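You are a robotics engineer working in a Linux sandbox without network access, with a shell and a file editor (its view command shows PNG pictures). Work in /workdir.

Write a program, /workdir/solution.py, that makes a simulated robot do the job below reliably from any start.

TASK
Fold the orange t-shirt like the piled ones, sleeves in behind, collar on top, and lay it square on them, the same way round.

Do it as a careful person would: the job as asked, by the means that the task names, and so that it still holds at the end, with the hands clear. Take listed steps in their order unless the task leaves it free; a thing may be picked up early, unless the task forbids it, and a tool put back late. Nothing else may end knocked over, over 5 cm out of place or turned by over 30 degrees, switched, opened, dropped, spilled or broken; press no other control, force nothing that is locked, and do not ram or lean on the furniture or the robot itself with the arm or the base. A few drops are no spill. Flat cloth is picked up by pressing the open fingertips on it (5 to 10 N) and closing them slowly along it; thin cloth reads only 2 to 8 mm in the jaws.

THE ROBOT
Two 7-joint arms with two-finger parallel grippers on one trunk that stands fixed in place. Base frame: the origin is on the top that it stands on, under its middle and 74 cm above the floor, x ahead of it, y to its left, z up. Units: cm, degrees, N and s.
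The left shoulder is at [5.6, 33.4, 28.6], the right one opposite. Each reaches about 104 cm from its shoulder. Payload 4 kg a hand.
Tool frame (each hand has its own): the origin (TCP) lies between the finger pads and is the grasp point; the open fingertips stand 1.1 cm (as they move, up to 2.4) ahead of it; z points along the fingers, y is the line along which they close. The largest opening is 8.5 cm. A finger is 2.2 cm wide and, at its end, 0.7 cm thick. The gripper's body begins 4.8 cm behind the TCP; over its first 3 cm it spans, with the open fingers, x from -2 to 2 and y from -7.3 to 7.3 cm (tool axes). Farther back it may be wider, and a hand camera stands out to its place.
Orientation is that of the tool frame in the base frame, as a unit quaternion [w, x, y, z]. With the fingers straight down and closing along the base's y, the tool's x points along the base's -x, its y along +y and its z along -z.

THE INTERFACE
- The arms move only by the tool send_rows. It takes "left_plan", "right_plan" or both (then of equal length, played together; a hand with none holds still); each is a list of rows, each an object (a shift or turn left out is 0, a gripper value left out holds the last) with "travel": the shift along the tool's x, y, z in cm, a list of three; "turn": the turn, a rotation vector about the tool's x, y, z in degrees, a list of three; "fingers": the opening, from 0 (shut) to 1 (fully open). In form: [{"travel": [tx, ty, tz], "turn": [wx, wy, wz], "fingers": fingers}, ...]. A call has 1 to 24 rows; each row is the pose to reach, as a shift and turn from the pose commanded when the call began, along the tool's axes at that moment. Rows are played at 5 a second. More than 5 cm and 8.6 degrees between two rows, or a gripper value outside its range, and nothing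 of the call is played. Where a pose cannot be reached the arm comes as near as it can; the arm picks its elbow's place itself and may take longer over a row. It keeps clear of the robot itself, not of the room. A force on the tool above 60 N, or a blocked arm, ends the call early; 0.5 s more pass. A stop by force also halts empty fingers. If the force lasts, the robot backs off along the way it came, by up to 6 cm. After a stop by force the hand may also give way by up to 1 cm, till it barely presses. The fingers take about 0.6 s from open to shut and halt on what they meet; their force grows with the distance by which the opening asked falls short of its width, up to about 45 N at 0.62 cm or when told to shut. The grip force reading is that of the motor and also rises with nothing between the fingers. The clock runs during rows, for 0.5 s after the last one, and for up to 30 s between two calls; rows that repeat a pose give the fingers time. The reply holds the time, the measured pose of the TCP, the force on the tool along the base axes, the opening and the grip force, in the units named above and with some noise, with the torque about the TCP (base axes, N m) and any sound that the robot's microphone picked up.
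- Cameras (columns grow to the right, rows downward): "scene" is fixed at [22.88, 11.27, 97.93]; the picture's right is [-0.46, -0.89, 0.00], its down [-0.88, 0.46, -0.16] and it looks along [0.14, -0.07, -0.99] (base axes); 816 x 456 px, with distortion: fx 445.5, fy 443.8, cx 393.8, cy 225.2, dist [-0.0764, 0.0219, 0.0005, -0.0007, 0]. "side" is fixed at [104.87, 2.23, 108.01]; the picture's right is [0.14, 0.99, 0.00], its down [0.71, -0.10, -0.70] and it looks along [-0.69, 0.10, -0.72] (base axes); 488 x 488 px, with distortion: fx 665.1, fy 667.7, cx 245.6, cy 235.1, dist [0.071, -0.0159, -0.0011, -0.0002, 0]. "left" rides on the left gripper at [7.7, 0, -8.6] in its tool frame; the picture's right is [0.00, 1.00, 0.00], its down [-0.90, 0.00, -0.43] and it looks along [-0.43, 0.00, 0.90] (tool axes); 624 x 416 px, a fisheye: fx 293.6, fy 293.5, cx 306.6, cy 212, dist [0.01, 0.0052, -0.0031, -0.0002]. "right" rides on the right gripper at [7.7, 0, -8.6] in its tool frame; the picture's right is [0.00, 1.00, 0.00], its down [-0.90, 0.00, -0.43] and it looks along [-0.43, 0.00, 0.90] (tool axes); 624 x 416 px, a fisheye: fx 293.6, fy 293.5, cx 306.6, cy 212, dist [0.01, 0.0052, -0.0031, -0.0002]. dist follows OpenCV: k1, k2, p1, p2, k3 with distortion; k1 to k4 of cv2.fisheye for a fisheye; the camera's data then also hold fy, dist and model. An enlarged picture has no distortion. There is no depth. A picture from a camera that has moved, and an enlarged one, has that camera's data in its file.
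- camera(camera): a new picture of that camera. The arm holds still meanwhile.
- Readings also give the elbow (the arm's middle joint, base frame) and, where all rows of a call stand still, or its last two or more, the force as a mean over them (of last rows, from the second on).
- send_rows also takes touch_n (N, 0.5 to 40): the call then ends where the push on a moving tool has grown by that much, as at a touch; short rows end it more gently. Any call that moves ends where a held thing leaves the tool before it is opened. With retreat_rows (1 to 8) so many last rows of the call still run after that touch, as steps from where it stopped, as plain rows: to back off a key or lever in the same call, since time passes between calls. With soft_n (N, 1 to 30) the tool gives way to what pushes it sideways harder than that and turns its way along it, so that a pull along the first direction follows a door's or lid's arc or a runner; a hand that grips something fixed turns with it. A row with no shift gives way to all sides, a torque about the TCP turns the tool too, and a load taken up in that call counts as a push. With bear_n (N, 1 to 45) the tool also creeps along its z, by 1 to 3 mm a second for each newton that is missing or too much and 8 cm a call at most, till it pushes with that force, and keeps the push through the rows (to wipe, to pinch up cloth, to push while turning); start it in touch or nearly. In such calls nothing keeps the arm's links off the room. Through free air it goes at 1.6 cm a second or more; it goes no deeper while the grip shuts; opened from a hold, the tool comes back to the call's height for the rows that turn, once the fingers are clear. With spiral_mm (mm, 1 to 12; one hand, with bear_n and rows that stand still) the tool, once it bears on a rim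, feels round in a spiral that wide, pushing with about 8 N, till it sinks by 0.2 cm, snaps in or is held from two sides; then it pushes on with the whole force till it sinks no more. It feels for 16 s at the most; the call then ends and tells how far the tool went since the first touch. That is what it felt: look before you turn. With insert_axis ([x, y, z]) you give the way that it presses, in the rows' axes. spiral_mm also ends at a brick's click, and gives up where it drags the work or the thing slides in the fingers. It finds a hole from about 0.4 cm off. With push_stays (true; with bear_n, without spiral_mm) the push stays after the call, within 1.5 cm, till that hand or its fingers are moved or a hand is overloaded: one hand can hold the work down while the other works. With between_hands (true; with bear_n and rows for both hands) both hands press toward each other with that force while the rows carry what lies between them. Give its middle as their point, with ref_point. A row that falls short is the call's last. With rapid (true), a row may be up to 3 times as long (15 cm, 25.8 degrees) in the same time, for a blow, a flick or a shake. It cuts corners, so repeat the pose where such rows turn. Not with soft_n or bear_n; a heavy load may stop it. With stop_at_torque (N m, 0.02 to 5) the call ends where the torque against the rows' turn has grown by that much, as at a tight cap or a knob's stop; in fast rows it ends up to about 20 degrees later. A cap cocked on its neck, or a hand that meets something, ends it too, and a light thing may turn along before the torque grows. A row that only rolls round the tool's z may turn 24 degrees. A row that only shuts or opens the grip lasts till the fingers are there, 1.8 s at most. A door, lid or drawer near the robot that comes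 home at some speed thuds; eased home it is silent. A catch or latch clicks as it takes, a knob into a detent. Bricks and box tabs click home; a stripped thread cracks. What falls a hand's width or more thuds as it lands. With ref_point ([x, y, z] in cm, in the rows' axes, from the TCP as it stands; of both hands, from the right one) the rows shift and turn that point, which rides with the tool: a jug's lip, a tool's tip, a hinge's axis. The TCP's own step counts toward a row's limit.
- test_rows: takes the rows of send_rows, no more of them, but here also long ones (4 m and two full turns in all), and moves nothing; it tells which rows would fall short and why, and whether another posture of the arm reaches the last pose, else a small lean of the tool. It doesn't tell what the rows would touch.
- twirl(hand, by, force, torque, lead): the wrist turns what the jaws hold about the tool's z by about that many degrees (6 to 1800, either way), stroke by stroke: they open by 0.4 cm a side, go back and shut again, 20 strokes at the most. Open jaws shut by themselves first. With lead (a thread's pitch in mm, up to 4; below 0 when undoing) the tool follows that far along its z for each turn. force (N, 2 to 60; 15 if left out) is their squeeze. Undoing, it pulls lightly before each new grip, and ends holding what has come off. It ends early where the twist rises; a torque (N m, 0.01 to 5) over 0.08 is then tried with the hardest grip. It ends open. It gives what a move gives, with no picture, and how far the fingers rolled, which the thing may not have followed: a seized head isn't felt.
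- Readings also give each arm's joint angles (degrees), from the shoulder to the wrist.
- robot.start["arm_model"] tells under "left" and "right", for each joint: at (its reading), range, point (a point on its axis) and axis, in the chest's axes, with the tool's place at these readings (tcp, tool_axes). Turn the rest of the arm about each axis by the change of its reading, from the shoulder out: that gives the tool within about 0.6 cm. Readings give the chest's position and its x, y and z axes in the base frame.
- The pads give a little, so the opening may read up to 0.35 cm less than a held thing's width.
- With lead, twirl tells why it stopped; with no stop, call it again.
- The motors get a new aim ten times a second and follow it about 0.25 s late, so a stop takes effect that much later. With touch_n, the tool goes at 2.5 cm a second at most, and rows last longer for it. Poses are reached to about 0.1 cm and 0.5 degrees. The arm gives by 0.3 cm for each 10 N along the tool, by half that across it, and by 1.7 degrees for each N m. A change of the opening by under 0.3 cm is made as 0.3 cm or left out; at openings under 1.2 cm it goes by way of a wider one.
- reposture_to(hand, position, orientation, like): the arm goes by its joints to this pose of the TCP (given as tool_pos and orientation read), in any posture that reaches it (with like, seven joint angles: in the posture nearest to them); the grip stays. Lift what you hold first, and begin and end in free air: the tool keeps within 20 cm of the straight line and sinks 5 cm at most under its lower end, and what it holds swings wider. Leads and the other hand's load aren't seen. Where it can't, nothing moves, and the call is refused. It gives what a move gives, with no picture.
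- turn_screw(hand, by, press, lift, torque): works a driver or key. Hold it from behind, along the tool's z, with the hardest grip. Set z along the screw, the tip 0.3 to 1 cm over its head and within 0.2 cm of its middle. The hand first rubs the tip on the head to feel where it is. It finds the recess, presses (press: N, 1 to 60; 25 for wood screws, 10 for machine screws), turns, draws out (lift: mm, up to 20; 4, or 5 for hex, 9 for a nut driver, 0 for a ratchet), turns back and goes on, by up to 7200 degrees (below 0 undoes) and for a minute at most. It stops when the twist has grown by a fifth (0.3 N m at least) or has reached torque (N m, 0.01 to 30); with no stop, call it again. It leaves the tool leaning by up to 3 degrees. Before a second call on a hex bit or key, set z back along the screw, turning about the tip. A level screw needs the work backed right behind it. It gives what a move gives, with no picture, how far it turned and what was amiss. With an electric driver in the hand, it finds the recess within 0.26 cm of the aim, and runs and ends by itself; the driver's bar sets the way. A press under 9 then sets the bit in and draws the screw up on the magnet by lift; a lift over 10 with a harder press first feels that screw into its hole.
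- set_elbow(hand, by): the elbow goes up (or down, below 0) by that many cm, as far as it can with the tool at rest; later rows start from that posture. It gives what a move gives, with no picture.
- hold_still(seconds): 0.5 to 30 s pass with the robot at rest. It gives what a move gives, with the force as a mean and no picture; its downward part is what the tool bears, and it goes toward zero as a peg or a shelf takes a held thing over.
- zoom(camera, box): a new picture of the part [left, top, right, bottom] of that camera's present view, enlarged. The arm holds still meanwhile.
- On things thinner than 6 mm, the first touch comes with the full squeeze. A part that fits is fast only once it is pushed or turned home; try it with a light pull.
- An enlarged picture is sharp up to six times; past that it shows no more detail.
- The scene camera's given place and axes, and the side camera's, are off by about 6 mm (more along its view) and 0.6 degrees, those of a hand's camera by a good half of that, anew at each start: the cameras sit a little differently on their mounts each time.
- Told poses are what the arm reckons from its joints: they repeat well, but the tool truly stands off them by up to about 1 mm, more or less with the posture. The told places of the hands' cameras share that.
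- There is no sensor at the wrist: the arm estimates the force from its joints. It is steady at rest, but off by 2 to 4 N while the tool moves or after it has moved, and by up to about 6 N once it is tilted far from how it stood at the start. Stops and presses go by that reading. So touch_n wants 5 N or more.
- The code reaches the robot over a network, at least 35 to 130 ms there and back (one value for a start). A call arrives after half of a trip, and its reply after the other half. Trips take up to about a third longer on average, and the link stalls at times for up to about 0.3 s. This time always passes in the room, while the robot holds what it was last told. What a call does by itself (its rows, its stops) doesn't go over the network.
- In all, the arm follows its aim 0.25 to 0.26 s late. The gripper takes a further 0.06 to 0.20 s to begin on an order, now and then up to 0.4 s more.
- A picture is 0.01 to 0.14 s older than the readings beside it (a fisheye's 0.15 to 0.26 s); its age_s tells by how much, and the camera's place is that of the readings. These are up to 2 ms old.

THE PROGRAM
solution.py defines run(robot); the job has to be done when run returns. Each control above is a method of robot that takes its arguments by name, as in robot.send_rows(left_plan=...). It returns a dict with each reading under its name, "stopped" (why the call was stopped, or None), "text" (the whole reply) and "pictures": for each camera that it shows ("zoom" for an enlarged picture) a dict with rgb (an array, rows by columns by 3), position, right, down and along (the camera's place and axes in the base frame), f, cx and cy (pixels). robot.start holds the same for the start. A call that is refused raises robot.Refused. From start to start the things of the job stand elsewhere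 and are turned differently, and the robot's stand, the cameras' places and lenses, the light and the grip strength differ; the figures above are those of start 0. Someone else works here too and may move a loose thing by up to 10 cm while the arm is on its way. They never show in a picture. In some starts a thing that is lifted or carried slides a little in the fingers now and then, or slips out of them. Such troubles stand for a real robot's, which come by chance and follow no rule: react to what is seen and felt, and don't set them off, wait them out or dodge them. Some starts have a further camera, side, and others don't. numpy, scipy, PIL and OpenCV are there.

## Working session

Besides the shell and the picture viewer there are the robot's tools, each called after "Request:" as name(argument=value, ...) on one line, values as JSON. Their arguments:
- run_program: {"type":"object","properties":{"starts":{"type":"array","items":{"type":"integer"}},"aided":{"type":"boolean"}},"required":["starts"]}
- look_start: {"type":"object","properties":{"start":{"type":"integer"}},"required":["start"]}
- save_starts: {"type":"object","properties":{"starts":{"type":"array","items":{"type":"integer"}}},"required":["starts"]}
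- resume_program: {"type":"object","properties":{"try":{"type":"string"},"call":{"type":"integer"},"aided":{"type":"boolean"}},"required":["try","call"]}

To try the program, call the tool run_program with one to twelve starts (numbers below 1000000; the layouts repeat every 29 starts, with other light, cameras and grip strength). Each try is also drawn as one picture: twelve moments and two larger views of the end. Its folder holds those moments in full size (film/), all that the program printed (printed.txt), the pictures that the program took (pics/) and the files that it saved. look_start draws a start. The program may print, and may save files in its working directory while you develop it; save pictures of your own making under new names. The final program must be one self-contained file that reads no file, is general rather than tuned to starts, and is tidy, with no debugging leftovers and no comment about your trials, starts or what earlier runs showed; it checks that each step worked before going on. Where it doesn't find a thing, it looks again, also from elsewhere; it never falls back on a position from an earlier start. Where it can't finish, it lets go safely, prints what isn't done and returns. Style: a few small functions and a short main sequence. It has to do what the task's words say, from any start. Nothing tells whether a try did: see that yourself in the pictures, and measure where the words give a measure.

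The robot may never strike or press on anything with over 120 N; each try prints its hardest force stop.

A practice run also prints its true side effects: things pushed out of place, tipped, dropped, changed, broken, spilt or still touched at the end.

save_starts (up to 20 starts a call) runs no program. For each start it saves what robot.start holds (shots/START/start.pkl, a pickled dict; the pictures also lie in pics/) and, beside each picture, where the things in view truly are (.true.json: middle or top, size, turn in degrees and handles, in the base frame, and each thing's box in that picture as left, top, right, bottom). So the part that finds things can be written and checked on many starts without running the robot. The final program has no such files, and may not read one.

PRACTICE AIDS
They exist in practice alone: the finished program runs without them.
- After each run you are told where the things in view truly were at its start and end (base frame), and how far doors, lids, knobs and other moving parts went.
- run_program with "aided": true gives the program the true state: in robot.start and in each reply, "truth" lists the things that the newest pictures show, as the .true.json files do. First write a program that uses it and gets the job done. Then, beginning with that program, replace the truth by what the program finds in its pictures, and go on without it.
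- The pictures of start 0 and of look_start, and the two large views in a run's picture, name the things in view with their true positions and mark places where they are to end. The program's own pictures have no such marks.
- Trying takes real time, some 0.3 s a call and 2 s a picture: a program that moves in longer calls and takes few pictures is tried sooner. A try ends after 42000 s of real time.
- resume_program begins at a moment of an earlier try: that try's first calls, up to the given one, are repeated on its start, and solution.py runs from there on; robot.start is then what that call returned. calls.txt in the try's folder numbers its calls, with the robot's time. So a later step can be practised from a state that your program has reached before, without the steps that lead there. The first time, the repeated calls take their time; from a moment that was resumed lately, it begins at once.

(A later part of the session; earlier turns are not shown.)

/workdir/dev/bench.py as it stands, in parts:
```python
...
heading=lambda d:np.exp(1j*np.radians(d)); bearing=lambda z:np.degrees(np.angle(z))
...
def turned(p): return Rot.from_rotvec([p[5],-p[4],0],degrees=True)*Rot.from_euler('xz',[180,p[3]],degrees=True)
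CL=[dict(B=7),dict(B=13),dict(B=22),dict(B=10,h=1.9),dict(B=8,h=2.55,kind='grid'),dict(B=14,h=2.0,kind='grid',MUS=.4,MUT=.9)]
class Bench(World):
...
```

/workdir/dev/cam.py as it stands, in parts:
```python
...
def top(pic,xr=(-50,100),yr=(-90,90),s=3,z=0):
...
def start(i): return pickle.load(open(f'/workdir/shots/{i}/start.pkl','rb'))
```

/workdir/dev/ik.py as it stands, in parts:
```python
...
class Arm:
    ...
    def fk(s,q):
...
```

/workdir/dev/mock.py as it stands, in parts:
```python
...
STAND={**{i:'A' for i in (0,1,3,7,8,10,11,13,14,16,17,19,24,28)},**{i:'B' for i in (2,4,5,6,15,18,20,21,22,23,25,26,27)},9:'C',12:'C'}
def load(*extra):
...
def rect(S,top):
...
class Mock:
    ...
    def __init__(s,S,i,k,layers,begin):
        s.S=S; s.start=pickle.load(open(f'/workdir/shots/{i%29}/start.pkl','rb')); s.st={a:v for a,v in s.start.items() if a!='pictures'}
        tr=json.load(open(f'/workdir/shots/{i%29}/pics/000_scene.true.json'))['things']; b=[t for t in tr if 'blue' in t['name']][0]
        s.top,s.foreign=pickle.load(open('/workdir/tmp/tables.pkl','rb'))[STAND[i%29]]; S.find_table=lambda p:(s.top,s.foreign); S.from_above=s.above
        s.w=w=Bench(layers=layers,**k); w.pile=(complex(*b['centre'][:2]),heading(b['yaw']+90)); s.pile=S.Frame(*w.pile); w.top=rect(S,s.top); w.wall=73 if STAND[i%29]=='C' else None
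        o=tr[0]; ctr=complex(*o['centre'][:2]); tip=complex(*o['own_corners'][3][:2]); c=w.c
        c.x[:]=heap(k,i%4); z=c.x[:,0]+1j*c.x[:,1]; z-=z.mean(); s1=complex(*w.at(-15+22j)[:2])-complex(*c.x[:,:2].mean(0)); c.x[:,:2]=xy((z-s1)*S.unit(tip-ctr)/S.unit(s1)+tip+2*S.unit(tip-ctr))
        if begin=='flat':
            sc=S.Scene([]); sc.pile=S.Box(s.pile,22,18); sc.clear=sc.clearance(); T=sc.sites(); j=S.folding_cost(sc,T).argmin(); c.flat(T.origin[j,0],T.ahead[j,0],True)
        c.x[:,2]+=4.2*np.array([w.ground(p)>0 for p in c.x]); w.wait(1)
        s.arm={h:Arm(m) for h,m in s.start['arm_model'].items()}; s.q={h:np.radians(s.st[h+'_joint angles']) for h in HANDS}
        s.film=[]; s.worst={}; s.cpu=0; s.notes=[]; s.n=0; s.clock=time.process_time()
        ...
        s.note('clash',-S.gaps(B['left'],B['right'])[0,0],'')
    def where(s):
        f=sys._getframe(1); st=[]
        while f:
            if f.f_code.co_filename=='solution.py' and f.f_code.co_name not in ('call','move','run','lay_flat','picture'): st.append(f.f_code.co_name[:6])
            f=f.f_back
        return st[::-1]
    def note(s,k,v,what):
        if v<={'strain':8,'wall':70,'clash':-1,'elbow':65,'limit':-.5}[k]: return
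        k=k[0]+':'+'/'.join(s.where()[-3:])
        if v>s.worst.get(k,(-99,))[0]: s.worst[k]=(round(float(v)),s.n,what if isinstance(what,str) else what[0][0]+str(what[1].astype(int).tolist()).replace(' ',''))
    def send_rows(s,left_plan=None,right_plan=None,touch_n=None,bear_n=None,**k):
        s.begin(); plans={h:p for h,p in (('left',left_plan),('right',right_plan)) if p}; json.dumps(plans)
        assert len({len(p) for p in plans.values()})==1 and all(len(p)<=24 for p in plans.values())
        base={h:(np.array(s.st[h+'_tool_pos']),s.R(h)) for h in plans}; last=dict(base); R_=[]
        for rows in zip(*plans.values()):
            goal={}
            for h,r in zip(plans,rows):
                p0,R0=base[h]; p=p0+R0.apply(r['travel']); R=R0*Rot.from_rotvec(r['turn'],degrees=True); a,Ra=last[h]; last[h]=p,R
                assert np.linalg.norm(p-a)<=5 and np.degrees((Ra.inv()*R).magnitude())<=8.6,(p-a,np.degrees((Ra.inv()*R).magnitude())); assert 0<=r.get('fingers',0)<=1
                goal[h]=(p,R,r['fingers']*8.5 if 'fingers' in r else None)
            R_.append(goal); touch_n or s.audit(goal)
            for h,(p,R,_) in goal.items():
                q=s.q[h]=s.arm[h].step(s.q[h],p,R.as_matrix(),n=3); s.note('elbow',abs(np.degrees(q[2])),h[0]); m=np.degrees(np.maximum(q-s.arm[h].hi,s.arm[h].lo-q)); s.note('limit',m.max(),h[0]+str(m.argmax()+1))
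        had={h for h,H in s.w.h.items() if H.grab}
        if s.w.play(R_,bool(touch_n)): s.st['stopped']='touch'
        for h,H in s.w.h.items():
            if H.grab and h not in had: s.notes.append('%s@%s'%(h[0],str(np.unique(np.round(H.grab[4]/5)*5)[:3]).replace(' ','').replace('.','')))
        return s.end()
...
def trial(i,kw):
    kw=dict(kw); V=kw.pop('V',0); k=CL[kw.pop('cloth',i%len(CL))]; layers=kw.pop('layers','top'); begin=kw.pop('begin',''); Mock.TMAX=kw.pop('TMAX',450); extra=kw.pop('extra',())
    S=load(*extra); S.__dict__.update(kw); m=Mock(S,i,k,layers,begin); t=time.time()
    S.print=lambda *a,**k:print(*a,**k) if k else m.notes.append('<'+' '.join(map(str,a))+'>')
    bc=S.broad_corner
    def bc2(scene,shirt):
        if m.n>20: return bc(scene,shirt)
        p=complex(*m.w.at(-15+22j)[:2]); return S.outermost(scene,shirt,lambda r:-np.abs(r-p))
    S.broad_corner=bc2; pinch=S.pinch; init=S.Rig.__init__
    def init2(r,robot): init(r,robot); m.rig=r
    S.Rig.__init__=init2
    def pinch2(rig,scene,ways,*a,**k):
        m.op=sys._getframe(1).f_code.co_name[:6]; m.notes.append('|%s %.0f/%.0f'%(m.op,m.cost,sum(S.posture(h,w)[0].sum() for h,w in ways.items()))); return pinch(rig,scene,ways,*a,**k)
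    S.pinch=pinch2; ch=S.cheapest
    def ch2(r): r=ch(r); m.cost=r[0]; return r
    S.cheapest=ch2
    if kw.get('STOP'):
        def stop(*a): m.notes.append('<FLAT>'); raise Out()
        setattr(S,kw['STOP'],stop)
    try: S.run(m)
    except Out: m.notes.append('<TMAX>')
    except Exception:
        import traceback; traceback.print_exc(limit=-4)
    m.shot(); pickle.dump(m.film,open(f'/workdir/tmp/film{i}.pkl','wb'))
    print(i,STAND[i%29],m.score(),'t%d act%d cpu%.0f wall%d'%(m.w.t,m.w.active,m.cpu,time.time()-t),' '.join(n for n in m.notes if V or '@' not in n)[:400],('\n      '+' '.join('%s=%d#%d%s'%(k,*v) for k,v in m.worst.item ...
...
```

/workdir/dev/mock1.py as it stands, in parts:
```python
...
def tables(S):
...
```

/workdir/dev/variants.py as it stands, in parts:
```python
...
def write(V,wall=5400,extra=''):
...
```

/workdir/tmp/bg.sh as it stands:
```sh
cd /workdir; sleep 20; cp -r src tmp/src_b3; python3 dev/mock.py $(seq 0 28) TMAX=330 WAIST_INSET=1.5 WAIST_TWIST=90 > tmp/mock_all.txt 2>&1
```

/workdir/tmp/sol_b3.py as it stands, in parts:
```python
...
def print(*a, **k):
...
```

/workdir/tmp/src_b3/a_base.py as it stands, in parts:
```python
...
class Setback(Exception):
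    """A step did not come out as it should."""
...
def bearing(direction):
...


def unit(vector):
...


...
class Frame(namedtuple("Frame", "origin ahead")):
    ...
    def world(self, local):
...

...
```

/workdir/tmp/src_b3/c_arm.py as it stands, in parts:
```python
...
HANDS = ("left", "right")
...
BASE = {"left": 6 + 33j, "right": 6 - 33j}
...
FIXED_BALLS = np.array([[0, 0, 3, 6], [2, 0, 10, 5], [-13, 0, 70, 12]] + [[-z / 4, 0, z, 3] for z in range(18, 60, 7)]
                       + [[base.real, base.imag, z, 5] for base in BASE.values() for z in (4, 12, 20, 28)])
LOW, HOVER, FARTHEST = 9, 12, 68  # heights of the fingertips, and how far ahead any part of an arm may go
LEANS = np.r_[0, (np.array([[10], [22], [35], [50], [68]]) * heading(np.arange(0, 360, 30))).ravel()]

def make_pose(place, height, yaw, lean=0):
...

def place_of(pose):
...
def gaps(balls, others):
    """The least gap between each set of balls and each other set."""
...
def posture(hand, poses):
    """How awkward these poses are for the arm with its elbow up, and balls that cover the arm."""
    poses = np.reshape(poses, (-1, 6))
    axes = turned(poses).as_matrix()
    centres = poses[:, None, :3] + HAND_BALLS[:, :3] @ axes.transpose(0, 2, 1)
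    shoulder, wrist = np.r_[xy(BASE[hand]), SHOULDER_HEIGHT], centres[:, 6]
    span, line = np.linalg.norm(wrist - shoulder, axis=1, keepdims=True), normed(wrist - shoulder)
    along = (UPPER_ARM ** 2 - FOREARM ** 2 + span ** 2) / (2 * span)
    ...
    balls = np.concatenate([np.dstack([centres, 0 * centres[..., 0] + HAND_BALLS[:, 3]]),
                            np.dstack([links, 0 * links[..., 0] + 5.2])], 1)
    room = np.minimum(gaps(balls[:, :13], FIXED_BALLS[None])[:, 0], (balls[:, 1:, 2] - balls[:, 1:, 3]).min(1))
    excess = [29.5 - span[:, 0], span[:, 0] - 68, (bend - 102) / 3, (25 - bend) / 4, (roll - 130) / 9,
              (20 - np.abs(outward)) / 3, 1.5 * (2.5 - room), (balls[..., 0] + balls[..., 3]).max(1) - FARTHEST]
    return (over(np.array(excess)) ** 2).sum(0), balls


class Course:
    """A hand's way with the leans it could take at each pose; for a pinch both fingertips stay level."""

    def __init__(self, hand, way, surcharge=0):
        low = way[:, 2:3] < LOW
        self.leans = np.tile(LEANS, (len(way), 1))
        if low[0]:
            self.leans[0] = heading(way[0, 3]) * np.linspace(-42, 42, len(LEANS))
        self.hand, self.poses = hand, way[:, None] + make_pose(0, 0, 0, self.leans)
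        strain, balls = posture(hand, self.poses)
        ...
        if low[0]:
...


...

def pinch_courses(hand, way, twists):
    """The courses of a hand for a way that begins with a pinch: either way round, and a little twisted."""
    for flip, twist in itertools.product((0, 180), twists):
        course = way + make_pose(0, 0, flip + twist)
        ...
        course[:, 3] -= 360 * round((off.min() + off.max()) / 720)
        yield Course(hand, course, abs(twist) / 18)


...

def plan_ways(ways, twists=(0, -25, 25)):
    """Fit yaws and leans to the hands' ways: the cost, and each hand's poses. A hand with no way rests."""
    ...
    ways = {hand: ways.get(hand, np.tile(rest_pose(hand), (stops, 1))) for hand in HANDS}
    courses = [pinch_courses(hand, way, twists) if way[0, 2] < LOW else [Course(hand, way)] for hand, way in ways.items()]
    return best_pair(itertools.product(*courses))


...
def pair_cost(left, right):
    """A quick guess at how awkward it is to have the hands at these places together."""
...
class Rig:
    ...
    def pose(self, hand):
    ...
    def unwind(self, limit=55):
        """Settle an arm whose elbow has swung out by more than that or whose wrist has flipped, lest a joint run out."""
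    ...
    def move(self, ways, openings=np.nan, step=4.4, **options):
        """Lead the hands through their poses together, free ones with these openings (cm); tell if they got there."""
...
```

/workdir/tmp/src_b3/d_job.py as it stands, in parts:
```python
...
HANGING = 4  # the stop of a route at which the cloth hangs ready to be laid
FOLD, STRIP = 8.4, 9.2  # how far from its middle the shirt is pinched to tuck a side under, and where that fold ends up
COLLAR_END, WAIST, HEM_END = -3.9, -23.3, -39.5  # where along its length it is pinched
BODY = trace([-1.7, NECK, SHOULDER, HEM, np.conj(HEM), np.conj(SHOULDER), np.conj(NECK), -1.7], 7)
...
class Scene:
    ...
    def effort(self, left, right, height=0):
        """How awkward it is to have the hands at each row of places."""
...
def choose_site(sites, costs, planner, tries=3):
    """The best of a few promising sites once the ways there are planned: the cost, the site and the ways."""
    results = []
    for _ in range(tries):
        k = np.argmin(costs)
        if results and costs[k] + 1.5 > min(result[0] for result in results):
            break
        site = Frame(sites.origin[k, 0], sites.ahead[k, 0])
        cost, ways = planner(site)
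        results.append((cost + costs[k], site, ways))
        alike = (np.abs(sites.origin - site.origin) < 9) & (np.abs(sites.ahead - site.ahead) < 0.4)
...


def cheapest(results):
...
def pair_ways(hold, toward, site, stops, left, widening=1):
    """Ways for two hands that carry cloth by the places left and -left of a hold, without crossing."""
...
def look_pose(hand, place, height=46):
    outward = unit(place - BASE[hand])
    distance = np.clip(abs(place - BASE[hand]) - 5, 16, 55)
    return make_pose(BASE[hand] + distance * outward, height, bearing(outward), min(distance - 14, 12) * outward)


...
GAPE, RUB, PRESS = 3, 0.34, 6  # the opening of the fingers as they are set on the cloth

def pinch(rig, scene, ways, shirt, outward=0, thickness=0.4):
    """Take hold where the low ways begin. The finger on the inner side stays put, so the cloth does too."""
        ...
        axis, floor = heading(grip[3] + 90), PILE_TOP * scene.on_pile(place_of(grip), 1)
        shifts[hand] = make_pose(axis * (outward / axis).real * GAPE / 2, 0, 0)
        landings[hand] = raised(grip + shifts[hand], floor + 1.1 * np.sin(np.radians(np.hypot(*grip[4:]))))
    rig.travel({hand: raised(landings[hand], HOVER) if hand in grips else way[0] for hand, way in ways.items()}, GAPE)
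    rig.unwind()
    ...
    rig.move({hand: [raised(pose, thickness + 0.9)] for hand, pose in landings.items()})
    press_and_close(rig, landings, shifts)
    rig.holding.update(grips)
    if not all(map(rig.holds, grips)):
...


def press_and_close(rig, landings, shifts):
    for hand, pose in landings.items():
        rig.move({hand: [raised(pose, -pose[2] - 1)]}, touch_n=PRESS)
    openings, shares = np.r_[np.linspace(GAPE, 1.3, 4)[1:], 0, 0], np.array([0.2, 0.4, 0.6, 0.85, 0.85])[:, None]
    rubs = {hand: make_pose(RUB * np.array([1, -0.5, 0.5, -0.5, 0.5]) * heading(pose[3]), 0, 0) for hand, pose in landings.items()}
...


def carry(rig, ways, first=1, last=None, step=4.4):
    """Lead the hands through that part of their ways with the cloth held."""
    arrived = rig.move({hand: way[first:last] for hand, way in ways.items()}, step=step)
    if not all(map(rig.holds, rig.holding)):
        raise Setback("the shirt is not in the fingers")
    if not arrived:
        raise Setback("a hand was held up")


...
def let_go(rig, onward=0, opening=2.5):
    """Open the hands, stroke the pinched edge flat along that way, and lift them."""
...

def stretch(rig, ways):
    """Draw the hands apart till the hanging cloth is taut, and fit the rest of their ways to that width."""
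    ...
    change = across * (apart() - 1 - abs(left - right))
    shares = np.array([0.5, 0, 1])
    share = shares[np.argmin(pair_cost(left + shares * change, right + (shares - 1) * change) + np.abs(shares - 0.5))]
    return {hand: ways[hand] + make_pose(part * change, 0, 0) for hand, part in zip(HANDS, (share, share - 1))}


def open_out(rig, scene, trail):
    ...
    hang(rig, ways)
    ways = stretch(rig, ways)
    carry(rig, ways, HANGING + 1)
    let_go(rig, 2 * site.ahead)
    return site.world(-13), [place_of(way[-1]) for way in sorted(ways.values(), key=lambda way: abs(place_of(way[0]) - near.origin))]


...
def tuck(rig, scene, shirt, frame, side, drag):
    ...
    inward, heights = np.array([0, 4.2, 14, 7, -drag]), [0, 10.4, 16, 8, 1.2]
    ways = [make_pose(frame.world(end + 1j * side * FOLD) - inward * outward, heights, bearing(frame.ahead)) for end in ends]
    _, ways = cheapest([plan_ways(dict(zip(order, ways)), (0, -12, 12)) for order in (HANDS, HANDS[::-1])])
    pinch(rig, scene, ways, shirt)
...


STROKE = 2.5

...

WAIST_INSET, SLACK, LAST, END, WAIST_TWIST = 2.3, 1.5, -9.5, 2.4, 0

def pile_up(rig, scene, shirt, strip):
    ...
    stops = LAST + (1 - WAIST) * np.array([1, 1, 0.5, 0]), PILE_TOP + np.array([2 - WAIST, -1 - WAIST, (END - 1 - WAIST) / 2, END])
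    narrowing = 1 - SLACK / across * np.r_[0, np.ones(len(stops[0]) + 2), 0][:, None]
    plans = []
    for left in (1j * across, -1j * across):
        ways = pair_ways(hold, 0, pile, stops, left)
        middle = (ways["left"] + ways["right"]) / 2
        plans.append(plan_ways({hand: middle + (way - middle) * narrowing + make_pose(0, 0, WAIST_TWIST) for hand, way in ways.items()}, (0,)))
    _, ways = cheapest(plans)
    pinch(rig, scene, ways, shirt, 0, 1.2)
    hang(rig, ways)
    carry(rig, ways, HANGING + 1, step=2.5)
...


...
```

View /workdir/tmp/a.png

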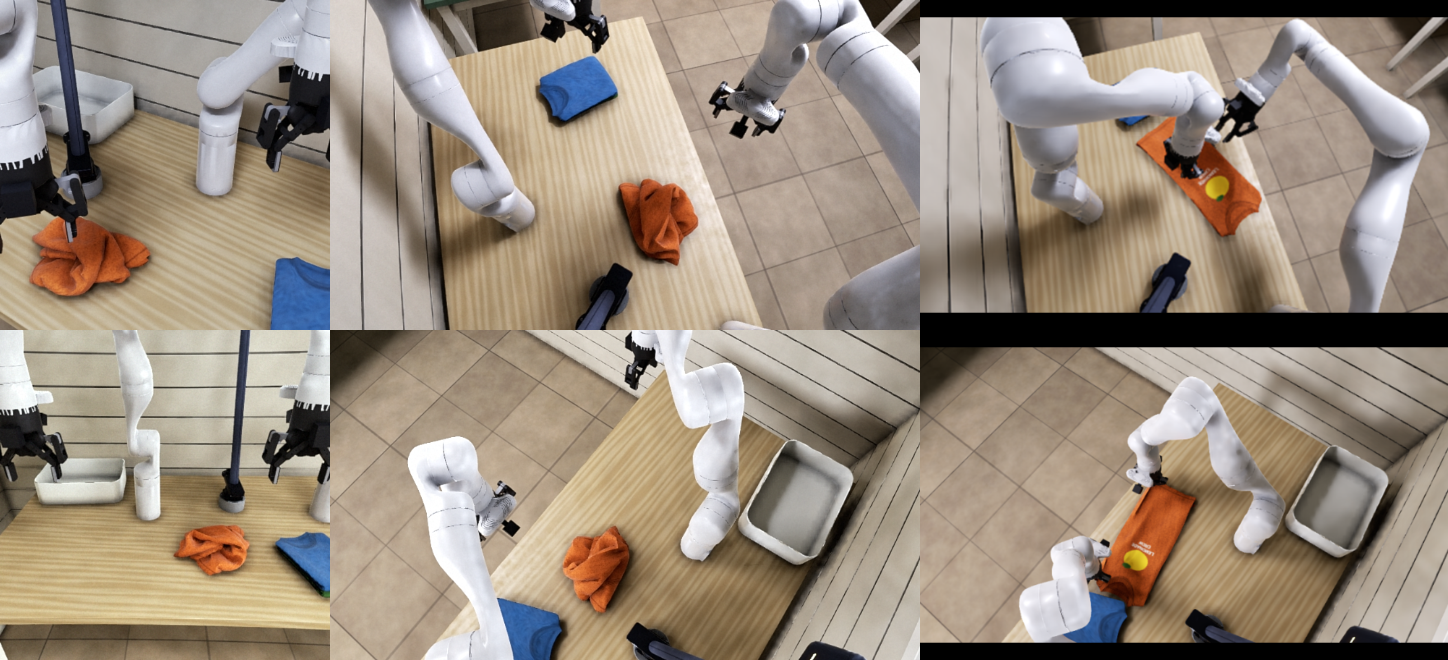

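```bash
cd /workdir; python3 - <<'E'
import re
def sub(f,*pairs):
    s=open(f).read()
    for a,b in pairs:
        assert s.count(a)==1,(s.count(a),a); s=s.replace(a,b)
    open(f,'w').write(s)
sub('src/c_arm.py',
("""LEANS = np.r_[0, (np""","""LINK_RADII = [5.4, 6.5, 8, 5.2, 6, 7.5, 9]  # wider toward the elbow, which the arm places by itself
LEANS = np.r_[0, (np"""),
("links[..., 0] + 5.2])], 1)","links[..., 0] + LINK_RADII])], 1)"),
("""    room = np.minimum(gaps(balls[:, :13], FIXED_BALLS[None])[:, 0], (balls[:, 1:, 2] - balls[:, 1:, 3]).min(1))
""","""    room = np.minimum(gaps(balls[:, :12], FIXED_BALLS[None])[:, 0], (balls[:, 1:, 2] - balls[:, 1:, 3]).min(1))
    behind = ((BASE[hand] - place_of(elbow)) / unit(outward)).real
"""),
("(20 - np.abs(outward)) / 3, 1.5","(behind - 3) / 3, (20 - np.abs(outward)) / 3, 1.5"),
('''    """A hand's way with the leans it could take at each pose; for a pinch both fingertips stay level."""

    def __init__(self, hand, way, surcharge=0):
        low = way[:, 2:3] < LOW
        self.leans = np.tile(LEANS, (len(way), 1))
        if low[0]:
            self.leans[0] = heading(way[0, 3]) * np.linspace(-42, 42, len(LEANS))
''','''    """A hand's way with the leans it could take at each pose.

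    For a pinch both fingertips stay level. With a roll, the hand keeps that lean along the pinched ridge.
    """

    def __init__(self, hand, way, surcharge=0, roll=None):
        low, ridge = way[:, 2:3] < LOW, heading(way[:, 3:4])
        self.leans = np.tile(LEANS, (len(way), 1)) if roll is None else ridge * (roll + 1j * np.linspace(-36, 36, 7))
        if low[0]:
            self.leans[0] = ridge[0] * (np.linspace(-42, 42, len(LEANS)) if roll is None else roll)
'''),
('''def pinch_courses(hand, way, twists):''','''def pinch_courses(hand, way, twists, rolls):'''),
('''    for flip, twist in itertools.product((0, 180), twists):''','''    for flip, twist, roll in itertools.product((0, 180), twists, rolls):'''),
("abs(twist) / 18)","abs(twist) / 18, roll)"),
("def plan_ways(ways, twists=(0, -25, 25)):","def plan_ways(ways, twists=(0, -25, 25), rolls=(None,)):"),
("""    courses = [pinch_courses(hand, way, twists) if way[0, 2] < LOW else [Course(hand, way)] for hand, way in ways.items()]
""","""    courses = [pinch_courses(hand, way, twists, rolls) if way[0, 2] < LOW else [Course(hand, way)]
               for hand, way in ways.items()]
"""),
)
sub('src/d_job.py',
("""    distance = np.clip(abs(place - BASE[hand]) - 5, 16, 55)
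    return make_pose(BASE[hand] + distance * outward, height, bearing(outward), min(distance - 14, 12) * outward)
""","""    distance = np.clip(abs(place - BASE[hand]), 20, 60)
    lean = np.clip(distance - 27, 0, 12)
    return make_pose(BASE[hand] + (distance + 7 - lean) * outward, height, bearing(outward), lean * outward)
"""),
('''    """Lead the hands through that part of their ways with the cloth held."""
    arrived = rig.move({hand: way[first:last] for hand, way in ways.items()}, step=step)
    if not all(map(rig.holds, rig.holding)):
        raise Setback("the shirt is not in the fingers")
    if not arrived:
        raise Setback("a hand was held up")
''','''    """Lead the hands through that part of their ways with the cloth held; if held up, settle the arms and go on."""
    for _ in range(2):
        arrived = rig.move({hand: way[first:last] for hand, way in ways.items()}, step=step)
        if not all(map(rig.holds, rig.holding)):
            raise Setback("the shirt is not in the fingers")
        if arrived:
            return
        rig.unwind(15)
        first += np.argmin(sum(np.linalg.norm((way[first:last] - rig.pose(hand))[:, :3], axis=1) for hand, way in ways.items()))
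    raise Setback("a hand was held up")
'''),
('''def stretch(rig, ways):''','''def stretch(rig, scene, ways):'''),
('''    shares = np.array([0.5, 0, 1])
    share = shares[np.argmin(pair_cost(left + shares * change, right + (shares - 1) * change) + np.abs(shares - 0.5))]
    return {hand: ways[hand] + make_pose(part * change, 0, 0) for hand, part in zip(HANDS, (share, share - 1))}
''','''    results = []
    for share in (0.5, 0.25, 0.75, 0, 1):
        moved = {hand: make_pose(place_of(ways[hand]) + part * change, ways[hand][:, 2], ways[hand][:, 3])[HANGING:]
                 for hand, part in zip(HANDS, (share, share - 1))}
        cost, moved = plan_ways(moved)
        results.append((cost + abs(share - 0.5) + scene.effort(*(place_of(moved[hand][-1:]) for hand in HANDS)), moved))
    return cheapest(results)[1]
'''),
('''    ways = stretch(rig, ways)
    carry(rig, ways, HANGING + 1)
    let_go(rig, 2 * site.ahead)
    return site.world(-13), [place_of(way[-1]) for way in sorted(ways.values(), key=lambda way: abs(place_of(way[0]) - near.origin))]
''','''    laying = stretch(rig, scene, ways)
    carry(rig, laying)
    let_go(rig, 2 * site.ahead)
    order = sorted(HANDS, key=lambda hand: abs(place_of(ways[hand][0]) - near.origin))
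    return site.world(-13), [place_of(laying[hand][-1]) for hand in order]
'''),
("""FOLD, STRIP = 8.4, 9.2 ""","""FOLD, STRIP = 8.3, 9.1 """),
("-3.9, -23.3, -39.5","-3.9, -22.3, -39.5"),
("""    ways = [make_pose(frame.world(end + 1j * side * FOLD) - inward * outward, heights, bearing(frame.ahead)) for end in ends]
""","""    ways = [make_pose(frame.world(end + 1j * side * fold) - inward * outward, heights, bearing(frame.ahead))
            for end, fold in zip(ends, (FOLD - TAPER, FOLD + TAPER))]
"""),
("STROKE = 2.5","STROKE, TAPER = 1, 0.4"),
("WAIST_INSET, SLACK, LAST, END, WAIST_TWIST = 2.3, 1.5, -9.5, 2.4, 0","WAIST_INSET, WAIST_GAPE, WAIST_PRESS, SLACK, ROLL, LAST, END = 3.2, 4.5, 10, 0.4, 10, -10.3, 2.4"),
("""    narrowing = 1 - SLACK / across * np.r_[0, np.ones(len(stops[0]) + 2), 0][:, None]
    plans = []
    for left in (1j * across, -1j * across):
        ways = pair_ways(hold, 0, pile, stops, left)
        middle = (ways["left"] + ways["right"]) / 2
        plans.append(plan_ways({hand: middle + (way - middle) * narrowing + make_pose(0, 0, WAIST_TWIST) for hand, way in ways.items()}, (0,)))
    _, ways = cheapest(plans)
    pinch(rig, scene, ways, shirt, 0, 1.2)
""","""    aloft, plans = np.r_[0, np.ones(len(stops[0]) + 2), 0], []
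    for left in (1j * across, -1j * across):
        ways = pair_ways(hold, 0, pile, stops, left)
        inward = aloft * unit(place_of(ways["right"] - ways["left"]))
        cost, ways = plan_ways({hand: ways[hand] + sign * make_pose(SLACK * inward, 0, 0, ROLL * inward)
                                for hand, sign in zip(HANDS, (1, -1))}, (0,), range(-40, 41, 10))
        plans.append((cost + pair_cost(*(place_of(ways[hand]) for hand in HANDS)).sum(), ways))
    _, ways = cheapest(plans)
    pinch(rig, scene, ways, shirt, 0, 1.2, WAIST_GAPE, WAIST_PRESS)
"""),
("def pinch(rig, scene, ways, shirt, outward=0, thickness=0.4):","def pinch(rig, scene, ways, shirt, outward=0, thickness=0.4, gape=GAPE, press=PRESS):"),
("(outward / axis).real * GAPE / 2","(outward / axis).real * gape / 2"),
("for hand, way in ways.items()}, GAPE)","for hand, way in ways.items()}, gape)"),
("    press_and_close(rig, landings, shifts)\n    rig.h","    press_and_close(rig, landings, shifts, gape, press)\n    rig.h"),
("def press_and_close(rig, landings, shifts):","def press_and_close(rig, landings, shifts, gape, press):"),
("touch_n=PRESS","touch_n=press"),("np.linspace(GAPE, 1.3, 4)","np.linspace(gape, 1.3, 4)"),
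)
# mock: true elbows, walls
sub('dev/mock.py',
("""s.note('limit',m.max(),h[0]+str(m.argmax()+1))
""","""s.note('limit',m.max(),h[0]+str(m.argmax()+1))
            touch_n or s.audit2()
"""),
("""    def where(s):""","""    def audit2(s):
        B={}
        for h in HANDS:
            p,R,_,J=s.arm[h].fk(s.q[h]); hb=s.S.HAND_BALLS; L=np.array([a+t*(J[3]-a) for a in (J[5],J[1]) for t in (.25,.5,.75,1)])
            B[h]=np.r_[np.c_[p+2.4*R[:,2]+hb[:,:3]@R.T,hb[:,3]],np.c_[L,np.full(8,5.2)]][None]
            z=B[h][0,:,0]+1j*B[h][0,:,1]
            if s.stand=='A': s.note('back',((z-(6+33j))/heading(s.wa)).real.max()+5.2,h[0])
            s.note('post',-s.S.gaps(B[h][:,:13],s.S.FIXED_BALLS[None])[0,0],h[0])
        s.note('meet',-s.S.gaps(B['left'],B['right'])[0,0],'')
    def where(s):"""),
("'limit':-.5}","'limit':-.5,'back':19,'meet':-1.5,'post':0}"),
("'elbow':65","'elbow':80"),
("""        o=tr[0];""","""        s.stand=STAND[i%29]; s.wa=np.degrees(np.angle(w.top[1]))%90+90
        o=tr[0];"""),
("layers=kw.pop('layers','top')","layers=kw.pop('layers','all')"),
("m.op=sys._getframe(1).f_code.co_name[:6];","m.op=sys._getframe(1).f_code.co_name[:6]; m.w.layers=layers if m.op=='pile_u' else 'top'; m.w.c.p['ghost']=m.op!='pile_u';"),
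)
sub('dev/bench.py',("CL=[dict(B=7),dict(B=13),dict(B=22),dict(B=10,h=1.9),dict(B=8,h=2.55,kind='grid'),dict(B=14,h=2.0,kind='grid',MUS=.4,MUT=.9)]","CL=[dict(B=7),dict(B=13),dict(B=22),dict(B=10,h=1.9)]"))
E
python3 - <<'E'
import sys,pickle; sys.path.insert(0,'/workdir/dev')
import mock; S=mock.load(); T=pickle.load(open('/workdir/tmp/tables.pkl','rb'))
import numpy as np
for k in T: o,a,hx,hy=mock.rect(S,T[k][0]); print(k,np.round(o,1),np.degrees(np.angle(a)),hx,hy)
print(pickle.load(open('/workdir/shots/3/start.pkl','rb'))['arm_model']['left']['range'])
E
time python3 dev/mock.py $(seq 0 28) begin="'flat'" cloth=3 cols=10 2>&1 | cut -c1-330
```

```text
A (20.7+24.7j) 42.5 54.368267162699766 40.122895940480745
B (22.9-19.6j) -2.5 28.526759754623555 66.79131957118148
C (35.4+20.5j) -2.5 38.996233976882515 66.73743413164087
[[-175.0, 175.0], [-126.0, 126.0], [-175.0, 175.0], [2.0, 145.0], [-175.0, 175.0], [-117.0, 117.0], [-175.0, 175.0]]
1 A BAD z4.7 L23.4 W18.5 s1.0 e[-2.9,3.4,-0.1,-0.3] top0.99 t86 act36 cpu2 wall22 |tuck 0/0 |tuck 1/0 |pile_u 61/34 ~llook60 <off by 3.6> 
      s:pile_u/hang/carry=11#44r[36,31,28,-115,-11,61] s:pile_u/carry=11#45r[36,31,26,-115,-11,61]
0 A GOOD z4.5 L24.3 W19.5 s1.4 e[-0.6,2.0,0.8,-0.2] top0.98 t106 act39 cpu2 wall25 |tuck 2/0 |tuck 2/0 ~rlook-33 |pile_u 123/55 ~llook33 ~rlook143 <off by 2.1> 
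      m:pile_u/pinch/travel=-1#40 c:pile_u/pinch/travel=-1#40 c:pile_u/pinch=-1#43 m:pile_u/pinch=-1#43 s:pile_u/pinch=11#43l[24,2,2,-31,9,-5] s:pile_u/pinch/press_=18#46l[24,2,0,-31,9,-5] c:pile_u/pinch/press_=0#46 m:pile_u/pinch/press_=0#46 s:pile_u/hang/carry=24#48r[34,34,29,38,21,48] m:pile_u/hang/carry=-1#47 s:pile_u/carry=
2 B BAD z3.6 L22.9 W20.4 s1.1 e[-2.9,2.9,1.6,-0.1] top0.97 t93 act37 cpu2 wall23 |tuck 2/0 |tuck 0/0 ~llook-36 |pile_u 98/6 <off by 3.0> 
      c:pile_u/pinch/travel=2#38 m:pile_u/pinch/travel=2#38 c:pile_u/pinch=2#41 m:pile_u/pinch=2#41 c:pile_u/pinch/press_=2#44 m:pile_u/pinch/press_=2#44 c:pile_u/hang/carry=1#45 m:pile_u/hang/carry=1#45
3 A BAD z3.7 L22.1 W19.4 s1.0 e[-3.6,2.8,1.6,-1.1] top0.97 t93 act38 cpu2 wall24 |tuck 0/0 |tuck 1/0 ~llook34 |pile_u 89/14 ~lhang-76 <off by 3.5> 
      c:pile_u/pinch/travel=0#39 m:pile_u/pinch/travel=0#39 c:pile_u/pinch=0#42 m:pile_u/pinch=0#42 c:pile_u/pinch/press_=1#45 m:pile_u/pinch/press_=1#45 c:pile_u/hang/carry=0#46 m:pile_u/hang/carry=0#46 e:pile_u/hang/carry=90#47l
4 B BAD z3.7 L23.8 W19.6 s0.8 e[-2.0,2.9,1.1,-0.3] top0.98 t90 act35 cpu2 wall22 |tuck 2/1 |tuck 0/0 |pile_u 144/32 ~llook-77 <off by 2.9> 
      c:pile_u/pinch/travel=2#37 m:pile_u/pinch/travel=2#37 s:pile_u/pinch/travel=20#37l[35,-27,12,10,-20,-3] s:pile_u/pinch=15#40r[25,-29,2,10,-10,-2] c:pile_u/pinch=2#40 m:pile_u/pinch=2#40 s:pile_u/pinch/press_=24#43r[25,-29,0,10,-10,-2] c:pile_u/pinch/press_=2#43 m:pile_u/pinch/press_=2#43 s:pile_u/hang/carry=15#44r[25,-29,4
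5 B BAD z3.8 L23.4 W20.7 s1.1 e[-2.4,2.9,1.0,0.8] top0.99 t88 act34 cpu2 wall22 |tuck 2/0 |tuck 0/0 ~rlook44 |pile_u 42/12 <off by 3.0> 
      s:pile_u/pinch/press_=9#44r[26,-11,0,18,0,0]
6 B BAD z3.6 L23.8 W19.7 s1.1 e[-2.1,3.0,1.9,-1.1] top0.99 t87 act33 cpu2 wall22 |tuck 1/0 |tuck 0/0 |pile_u 44/3 ~rlook45 <off by 3.0> 
7 A BAD z2.9 L21.0 W19.8 s1.4 e[-6.7,4.8,4.0,-3.1] top0.92 t94 act36 cpu2 wall25 |tuck 2/0 |tuck 2/0 |pile_u 64/25 ~rlook57 <off by 6.7> 
      s:pile_u/pinch=17#41r[25,1,6,218,16,12] s:pile_u/pinch/press_=12#44r[25,1,1,218,16,12] s:pile_u/hang/carry=10#45r[25,1,4,218,19,12]
8 A GOOD z3.4 L23.1 W18.7 s0.8 e[-1.8,2.0,1.7,-1.9] top0.99 t95 act38 cpu2 wall24 |tuck 0/0 |tuck 1/0 |pile_u 162/68 ~lhang91 ~rlook-112 <off by 2.1> 
      c:pile_u/pinch/travel=1#37 m:pile_u/pinch/travel=1#37 c:pile_u/pinch=1#40 m:pile_u/pinch=1#40 s:pile_u/pinch=20#40l[28,7,2,-31,9,-5] s:pile_u/pinch/press_=27#43l[28,7,0,-31,9,-5] c:pile_u/pinch/press_=1#43 m:pile_u/pinch/press_=1#43 s:pile_u/hang/carry=14#45l[44,49,28,-146,-23,-1] c:pile_u/hang/carry=0#44 m:pile_u/hang/car
9 C GOOD z3.4 L22.5 W21.3 s0.9 e[-2.0,1.6,1.7,0.7] top0.99 t90 act32 cpu2 wall22 |tuck 1/0 |tuck 0/0 ~llook33 |pile_u 72/7 <off by 2.3> 
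      c:pile_u/pinch/travel=0#38 m:pile_u/pinch/travel=0#38 s:pile_u/pinch/travel=11#38r[37,21,13,-11,-29,6] s:pile_u/pinch=8#41r[37,21,9,-11,-29,6] c:pile_u/pinch=0#41 m:pile_u/pinch=0#41 c:pile_u/pinch/press_=0#44 m:pile_u/pinch/press_=0#44 m:pile_u/hang/carry=-1#45
10 A BAD z2.7 L20.0 W21.0 s1.9 e[-7.4,4.5,3.2,-1.2] top0.88 t91 act41 cpu2 wall25 |tuck 0/0 |tuck 1/0 |pile_u 163/53 ~rlook44 <off by 7.4> 
      s:pile_u/pinch/travel=31#38l[31,13,13,145,-2,-3] l:pile_u/pinch/travel=0#38l7 s:pile_u/pinch=23#41l[31,12,2,-212,0,0] l:pile_u/pinch=0#41l7 s:pile_u/pinch/press_=26#44l[30,12,0,-212,0,0] s:pile_u/hang/carry=30#45l[31,12,4,-212,-2,-7]
11 A GOOD z5.1 L23.4 W19.1 s0.8 e[-1.7,2.3,1.1,-0.9] top0.96 t93 act38 cpu2 wall22 |tuck 0/0 |tuck 1/0 |pile_u 197/70 ~rlook57 <off by 2.6> 
      s:pile_u/pinch/travel=29#38l[29,11,13,143,-4,-8] l:pile_u/pinch/travel=0#38l7 s:pile_u/pinch=16#41l[28,9,2,-211,0,0] l:pile_u/pinch=0#41l7 s:pile_u/pinch/press_=19#44l[28,10,0,-211,0,0] s:pile_u/hang/carry=30#45l[28,9,8,-211,-4,-14]
12 C GOOD z3.4 L23.8 W19.3 s0.8 e[-1.2,2.1,1.4,-1.0] top0.98 t101 act32 cpu2 wall20 |tuck 1/0 |tuck 0/0 ~rlook34 |pile_u 46/3 ~rlook-41 <off by 2.1> 
13 A GOOD z4.3 L22.6 W19.2 s1.0 e[-1.6,1.2,0.7,-0.4] top0.99 t93 act36 cpu2 wall21 |tuck 0/0 |tuck 2/0 ~llook-40 |pile_u 85/32 ~lhang87 <off by 1.6> 
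      m:pile_u/pinch/travel=-1#39 m:pile_u/pinch=-1#42 s:pile_u/pinch=19#42l[27,8,2,-20,9,-3] s:pile_u/pinch/press_=25#45l[27,8,0,-20,9,-3] c:pile_u/pinch/press_=-1#45 m:pile_u/pinch/press_=-1#45 s:pile_u/hang/carry=15#46l[27,8,4,-20,11,-4] b:pile_u/hang/carry=24#47l e:pile_u/hang/carry=87#47l l:pile_u/hang/carry=0#47l6
14 A GOOD z5.3 L22.6 W16.5 s0.5 e[-1.3,1.1,-1.6,-0.8] top0.98 t94 act38 cpu2 wall22 |tuck 0/0 |tuck 2/0 ~llook-41 |pile_u 73/29 ~lhang103 <off by 1.4> 
      m:pile_u/pinch/travel=-1#39 m:pile_u/pinch=-1#42 s:pile_u/pinch=14#42l[24,6,2,-21,9,-4] s:pile_u/pinch/press_=20#45l[24,6,0,-21,9,-4] c:pile_u/pinch/press_=-1#45 m:pile_u/pinch/press_=-1#45 s:pile_u/hang/carry=9#46l[25,5,4,-21,11,-4] e:pile_u/hang/carry=104#47l
15 B BAD z2.6 L22.1 W19.7 s0.9 e[-4.3,3.5,0.9,-0.1] top1.00 t88 act34 cpu2 wall19 |tuck 2/1 |tuck 0/0 |pile_u 153/39 ~llook-80 <off by 4.3> 
      c:pile_u/pinch/travel=2#37 m:pile_u/pinch/travel=2#37 s:pile_u/pinch/travel=20#37l[35,-27,12,10,-20,-3] s:pile_u/pinch=15#40r[25,-29,2,10,-10,-2] c:pile_u/pinch=2#40 m:pile_u/pinch=2#40 s:pile_u/pinch/press_=24#43r[25,-29,0,10,-10,-2] c:pile_u/pinch/press_=2#43 m:pile_u/pinch/press_=2#43 s:pile_u/hang/carry=15#44r[25,-29,4
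16 A GOOD z3.8 L24.0 W20.1 s0.9 e[-0.8,2.0,1.2,-0.1] top0.99 t110 act37 cpu2 wall24 |tuck 2/0 |tuck 3/0 |pile_u 278/83 ~rpinc-62 ~llook37 ~rlook142 <off by 2.3> 
      c:pile_u/pinch/travel=2#39 m:pile_u/pinch/travel=0#39 s:pile_u/pinch/travel=13#39r[29,8,13,209,-35,-19] s:pile_u/pinch=12#43r[29,8,3,209,-35,-19] c:pile_u/pinch=1#43 m:pile_u/pinch=0#43 s:pile_u/pinch/press_=12#46r[29,8,1,209,-35,-19] c:pile_u/pinch/press_=1#46 m:pile_u/pinch/press_=1#46 s:pile_u/hang/carry=34#47r[29,8,20,
17 A BAD z3.9 L23.8 W19.1 s1.1 e[-1.8,2.7,1.6,-1.4] top0.99 t89 act36 cpu2 wall22 |tuck 2/0 |tuck 3/0 |pile_u 91/36 ~llook57 <off by 2.7> 
      m:pile_u/pinch/travel=-1#37 m:pile_u/pinch=-1#40 s:pile_u/pinch=11#40l[25,0,2,-40,8,-6] s:pile_u/pinch/press_=18#43l[25,0,0,-40,8,-6] c:pile_u/pinch/press_=-1#43 m:pile_u/pinch/press_=-1#43 s:pile_u/hang/carry=9#44l[25,0,4,-40,9,-8]
18 B BAD z5.0 L24.4 W18.7 s0.8 e[-1.8,3.3,1.6,-1.8] top0.99 t86 act33 cpu2 wall22 |tuck 1/0 |tuck 0/0 |pile_u 49/2 ~rlook43 <off by 3.1> 
19 A GOOD z4.2 L23.5 W17.8 s1.5 e[-0.8,1.5,-0.9,-0.3] top0.95 t103 act37 cpu2 wall25 |tuck 0/0 |tuck 1/0 ~llook36 ~rlook-33 |pile_u 96/35 ~rlook56 <off by 1.7> 
      m:pile_u/pinch/travel=-1#40 m:pile_u/pinch=-1#43 s:pile_u/pinch=15#43l[26,4,2,-30,9,-5] s:pile_u/pinch/press_=22#46l[26,4,0,-30,9,-5] c:pile_u/pinch/press_=-1#46 m:pile_u/pinch/press_=-1#46 s:pile_u/hang/carry=12#47l[26,4,4,-30,10,-6] s:pile_u/carry=29#49r[38,29,13,50,22,43] l:look_f/look_a/travel=0#51r5
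20 B GOOD z3.9 L22.7 W20.6 s1.0 e[-2.1,1.9,0.6,1.2] top0.99 t86 act32 cpu2 wall21 |tuck 1/0 |tuck 0/0 |pile_u 55/2 ~rlook41 <off by 2.1> 
21 B BAD z3.3 L23.2 W19.5 s0.8 e[-3.0,3.4,1.3,-0.7] top0.99 t100 act36 cpu2 wall22 |tuck 2/1 |tuck 0/0 |pile_u 155/34 ~rhang-61 ~llook-67 ~rlook50 <off by 3.2> 
      c:pile_u/pinch/travel=2#37 m:pile_u/pinch/travel=2#37 s:pile_u/pinch/travel=20#37l[35,-27,12,10,-20,-3] s:pile_u/pinch=15#40r[25,-29,2,10,-10,-2] c:pile_u/pinch=2#40 m:pile_u/pinch=2#40 s:pile_u/pinch/press_=24#43r[25,-29,0,10,-10,-2] c:pile_u/pinch/press_=2#43 m:pile_u/pinch/press_=2#43 s:pile_u/hang/carry=15#44r[25,-29,4
22 B BAD z3.5 L23.8 W19.8 s1.1 e[-2.6,3.5,1.6,-0.8] top0.98 t96 act37 cpu2 wall22 |tuck 2/0 |tuck 0/0 ~llook-38 |pile_u 154/16 <off by 3.3> 
      m:pile_u/pinch/travel=4#38 c:pile_u/pinch/travel=4#38 c:pile_u/pinch=4#41 m:pile_u/pinch=4#41 c:pile_u/pinch/press_=5#44 m:pile_u/pinch/press_=5#44 c:pile_u/hang/carry=4#45 m:pile_u/hang/carry=4#45 s:pile_u/carry=53#47l[14,13,21,-57,6,-20] m:pile_u/carry=3#47 c:pile_u/carry=3#47 l:pile_u/carry=0#47l4
23 B BAD z4.1 L22.4 W19.8 s0.9 e[-3.2,2.7,1.6,-0.6] top0.99 t91 act32 cpu2 wall19 |tuck 2/0 |tuck 0/0 ~llook-37 |pile_u 133/33 <off by 3.2> 
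      c:pile_u/pinch/travel=0#38 m:pile_u/pinch/travel=0#38 s:pile_u/pinch/travel=24#38l[35,-25,13,9,-30,-5] s:pile_u/pinch=18#41l[35,-25,9,9,-30,-5] c:pile_u/pinch=0#41 m:pile_u/pinch=0#41 s:pile_u/pinch/press_=17#44r[25,-26,0,9,-10,-2] c:pile_u/pinch/press_=0#44 m:pile_u/pinch/press_=0#44 s:pile_u/hang/carry=13#45r[25,-26,4,9,
25 B GOOD z4.9 L23.0 W20.5 s1.0 e[-2.2,2.3,1.0,0.6] top0.96 t86 act34 cpu2 wall20 |tuck 1/0 |tuck 0/0 |pile_u 59/2 ~rlook41 <off by 2.5> 
24 A BAD z4.1 L23.8 W21.6 s1.3 e[-1.8,2.7,2.4,0.3] top0.97 t98 act38 cpu2 wall23 |tuck 0/0 |tuck 1/0 ~llook36 |pile_u 236/70 ~rlook156 <off by 2.8> 
      s:pile_u/pinch/travel=31#39l[30,14,14,152,-13,-4] l:pile_u/pinch/travel=0#39l7 s:pile_u/pinch=18#42l[29,13,2,-202,-9,4] l:pile_u/pinch=0#42l7 s:pile_u/pinch/press_=19#45l[29,13,0,-202,-9,4] s:pile_u/hang/carry=28#46l[29,13,8,-202,-11,-11] e:look_f/look_a/travel=157#50r
27 B BAD z3.1 L22.4 W21.4 s1.6 e[-4.1,3.6,3.0,-0.5] top0.96 t105 act39 cpu2 wall23 |tuck 2/0 |tuck 0/0 ~llook-34 |pile_u 124/3 ~rhang-70 ~rlook45 <off by 4.2> 
      c:pile_u/pinch/travel=2#38 m:pile_u/pinch/travel=2#38 c:pile_u/pinch=2#41 m:pile_u/pinch=2#41 c:pile_u/pinch/press_=3#44 m:pile_u/pinch/press_=3#44 c:pile_u/hang/carry=3#46 m:pile_u/hang/carry=3#46 s:pile_u/hang/carry=25#46l[13,9,30,-83,10,-18] s:pile_u/carry=144#48l[14,15,21,-69,14,-27] c:pile_u/carry=2#48 l:pile_u/carry=
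26 B BAD z2.9 L24.1 W17.9 s0.8 e[-1.5,2.7,-0.7,-0.3] top0.98 t95 act39 cpu2 wall24 |tuck 1/0 |tuck 0/0 ~llook-33 |pile_u 189/5 ~llook40 <off by 2.9> 
      c:pile_u/pinch/travel=-1#38 m:pile_u/pinch/travel=-1#38 c:pile_u/pinch=-1#41 m:pile_u/pinch=-1#41 c:pile_u/pinch/press_=-1#44 m:pile_u/pinch/press_=-1#44 m:pile_u/hang/carry=-1#45 s:pile_u/hang/carry=50#45l[12,2,30,-123,28,-5] p:pile_u/hang/carry=2#45l s:pile_u/carry=10#46l[10,7,28,-116,30,-3]
28 A GOOD z3.7 L23.7 W18.7 s1.0 e[-1.2,2.1,0.4,-0.6] top0.97 t91 act35 cpu2 wall22 |tuck 8/1 ~llook-36 |tuck 1/0 |pile_u 50/6 ~rlook-45 <off by 2.2> 
real	6m1.853s
user	11m30.067s
sys	0m5.298s
```

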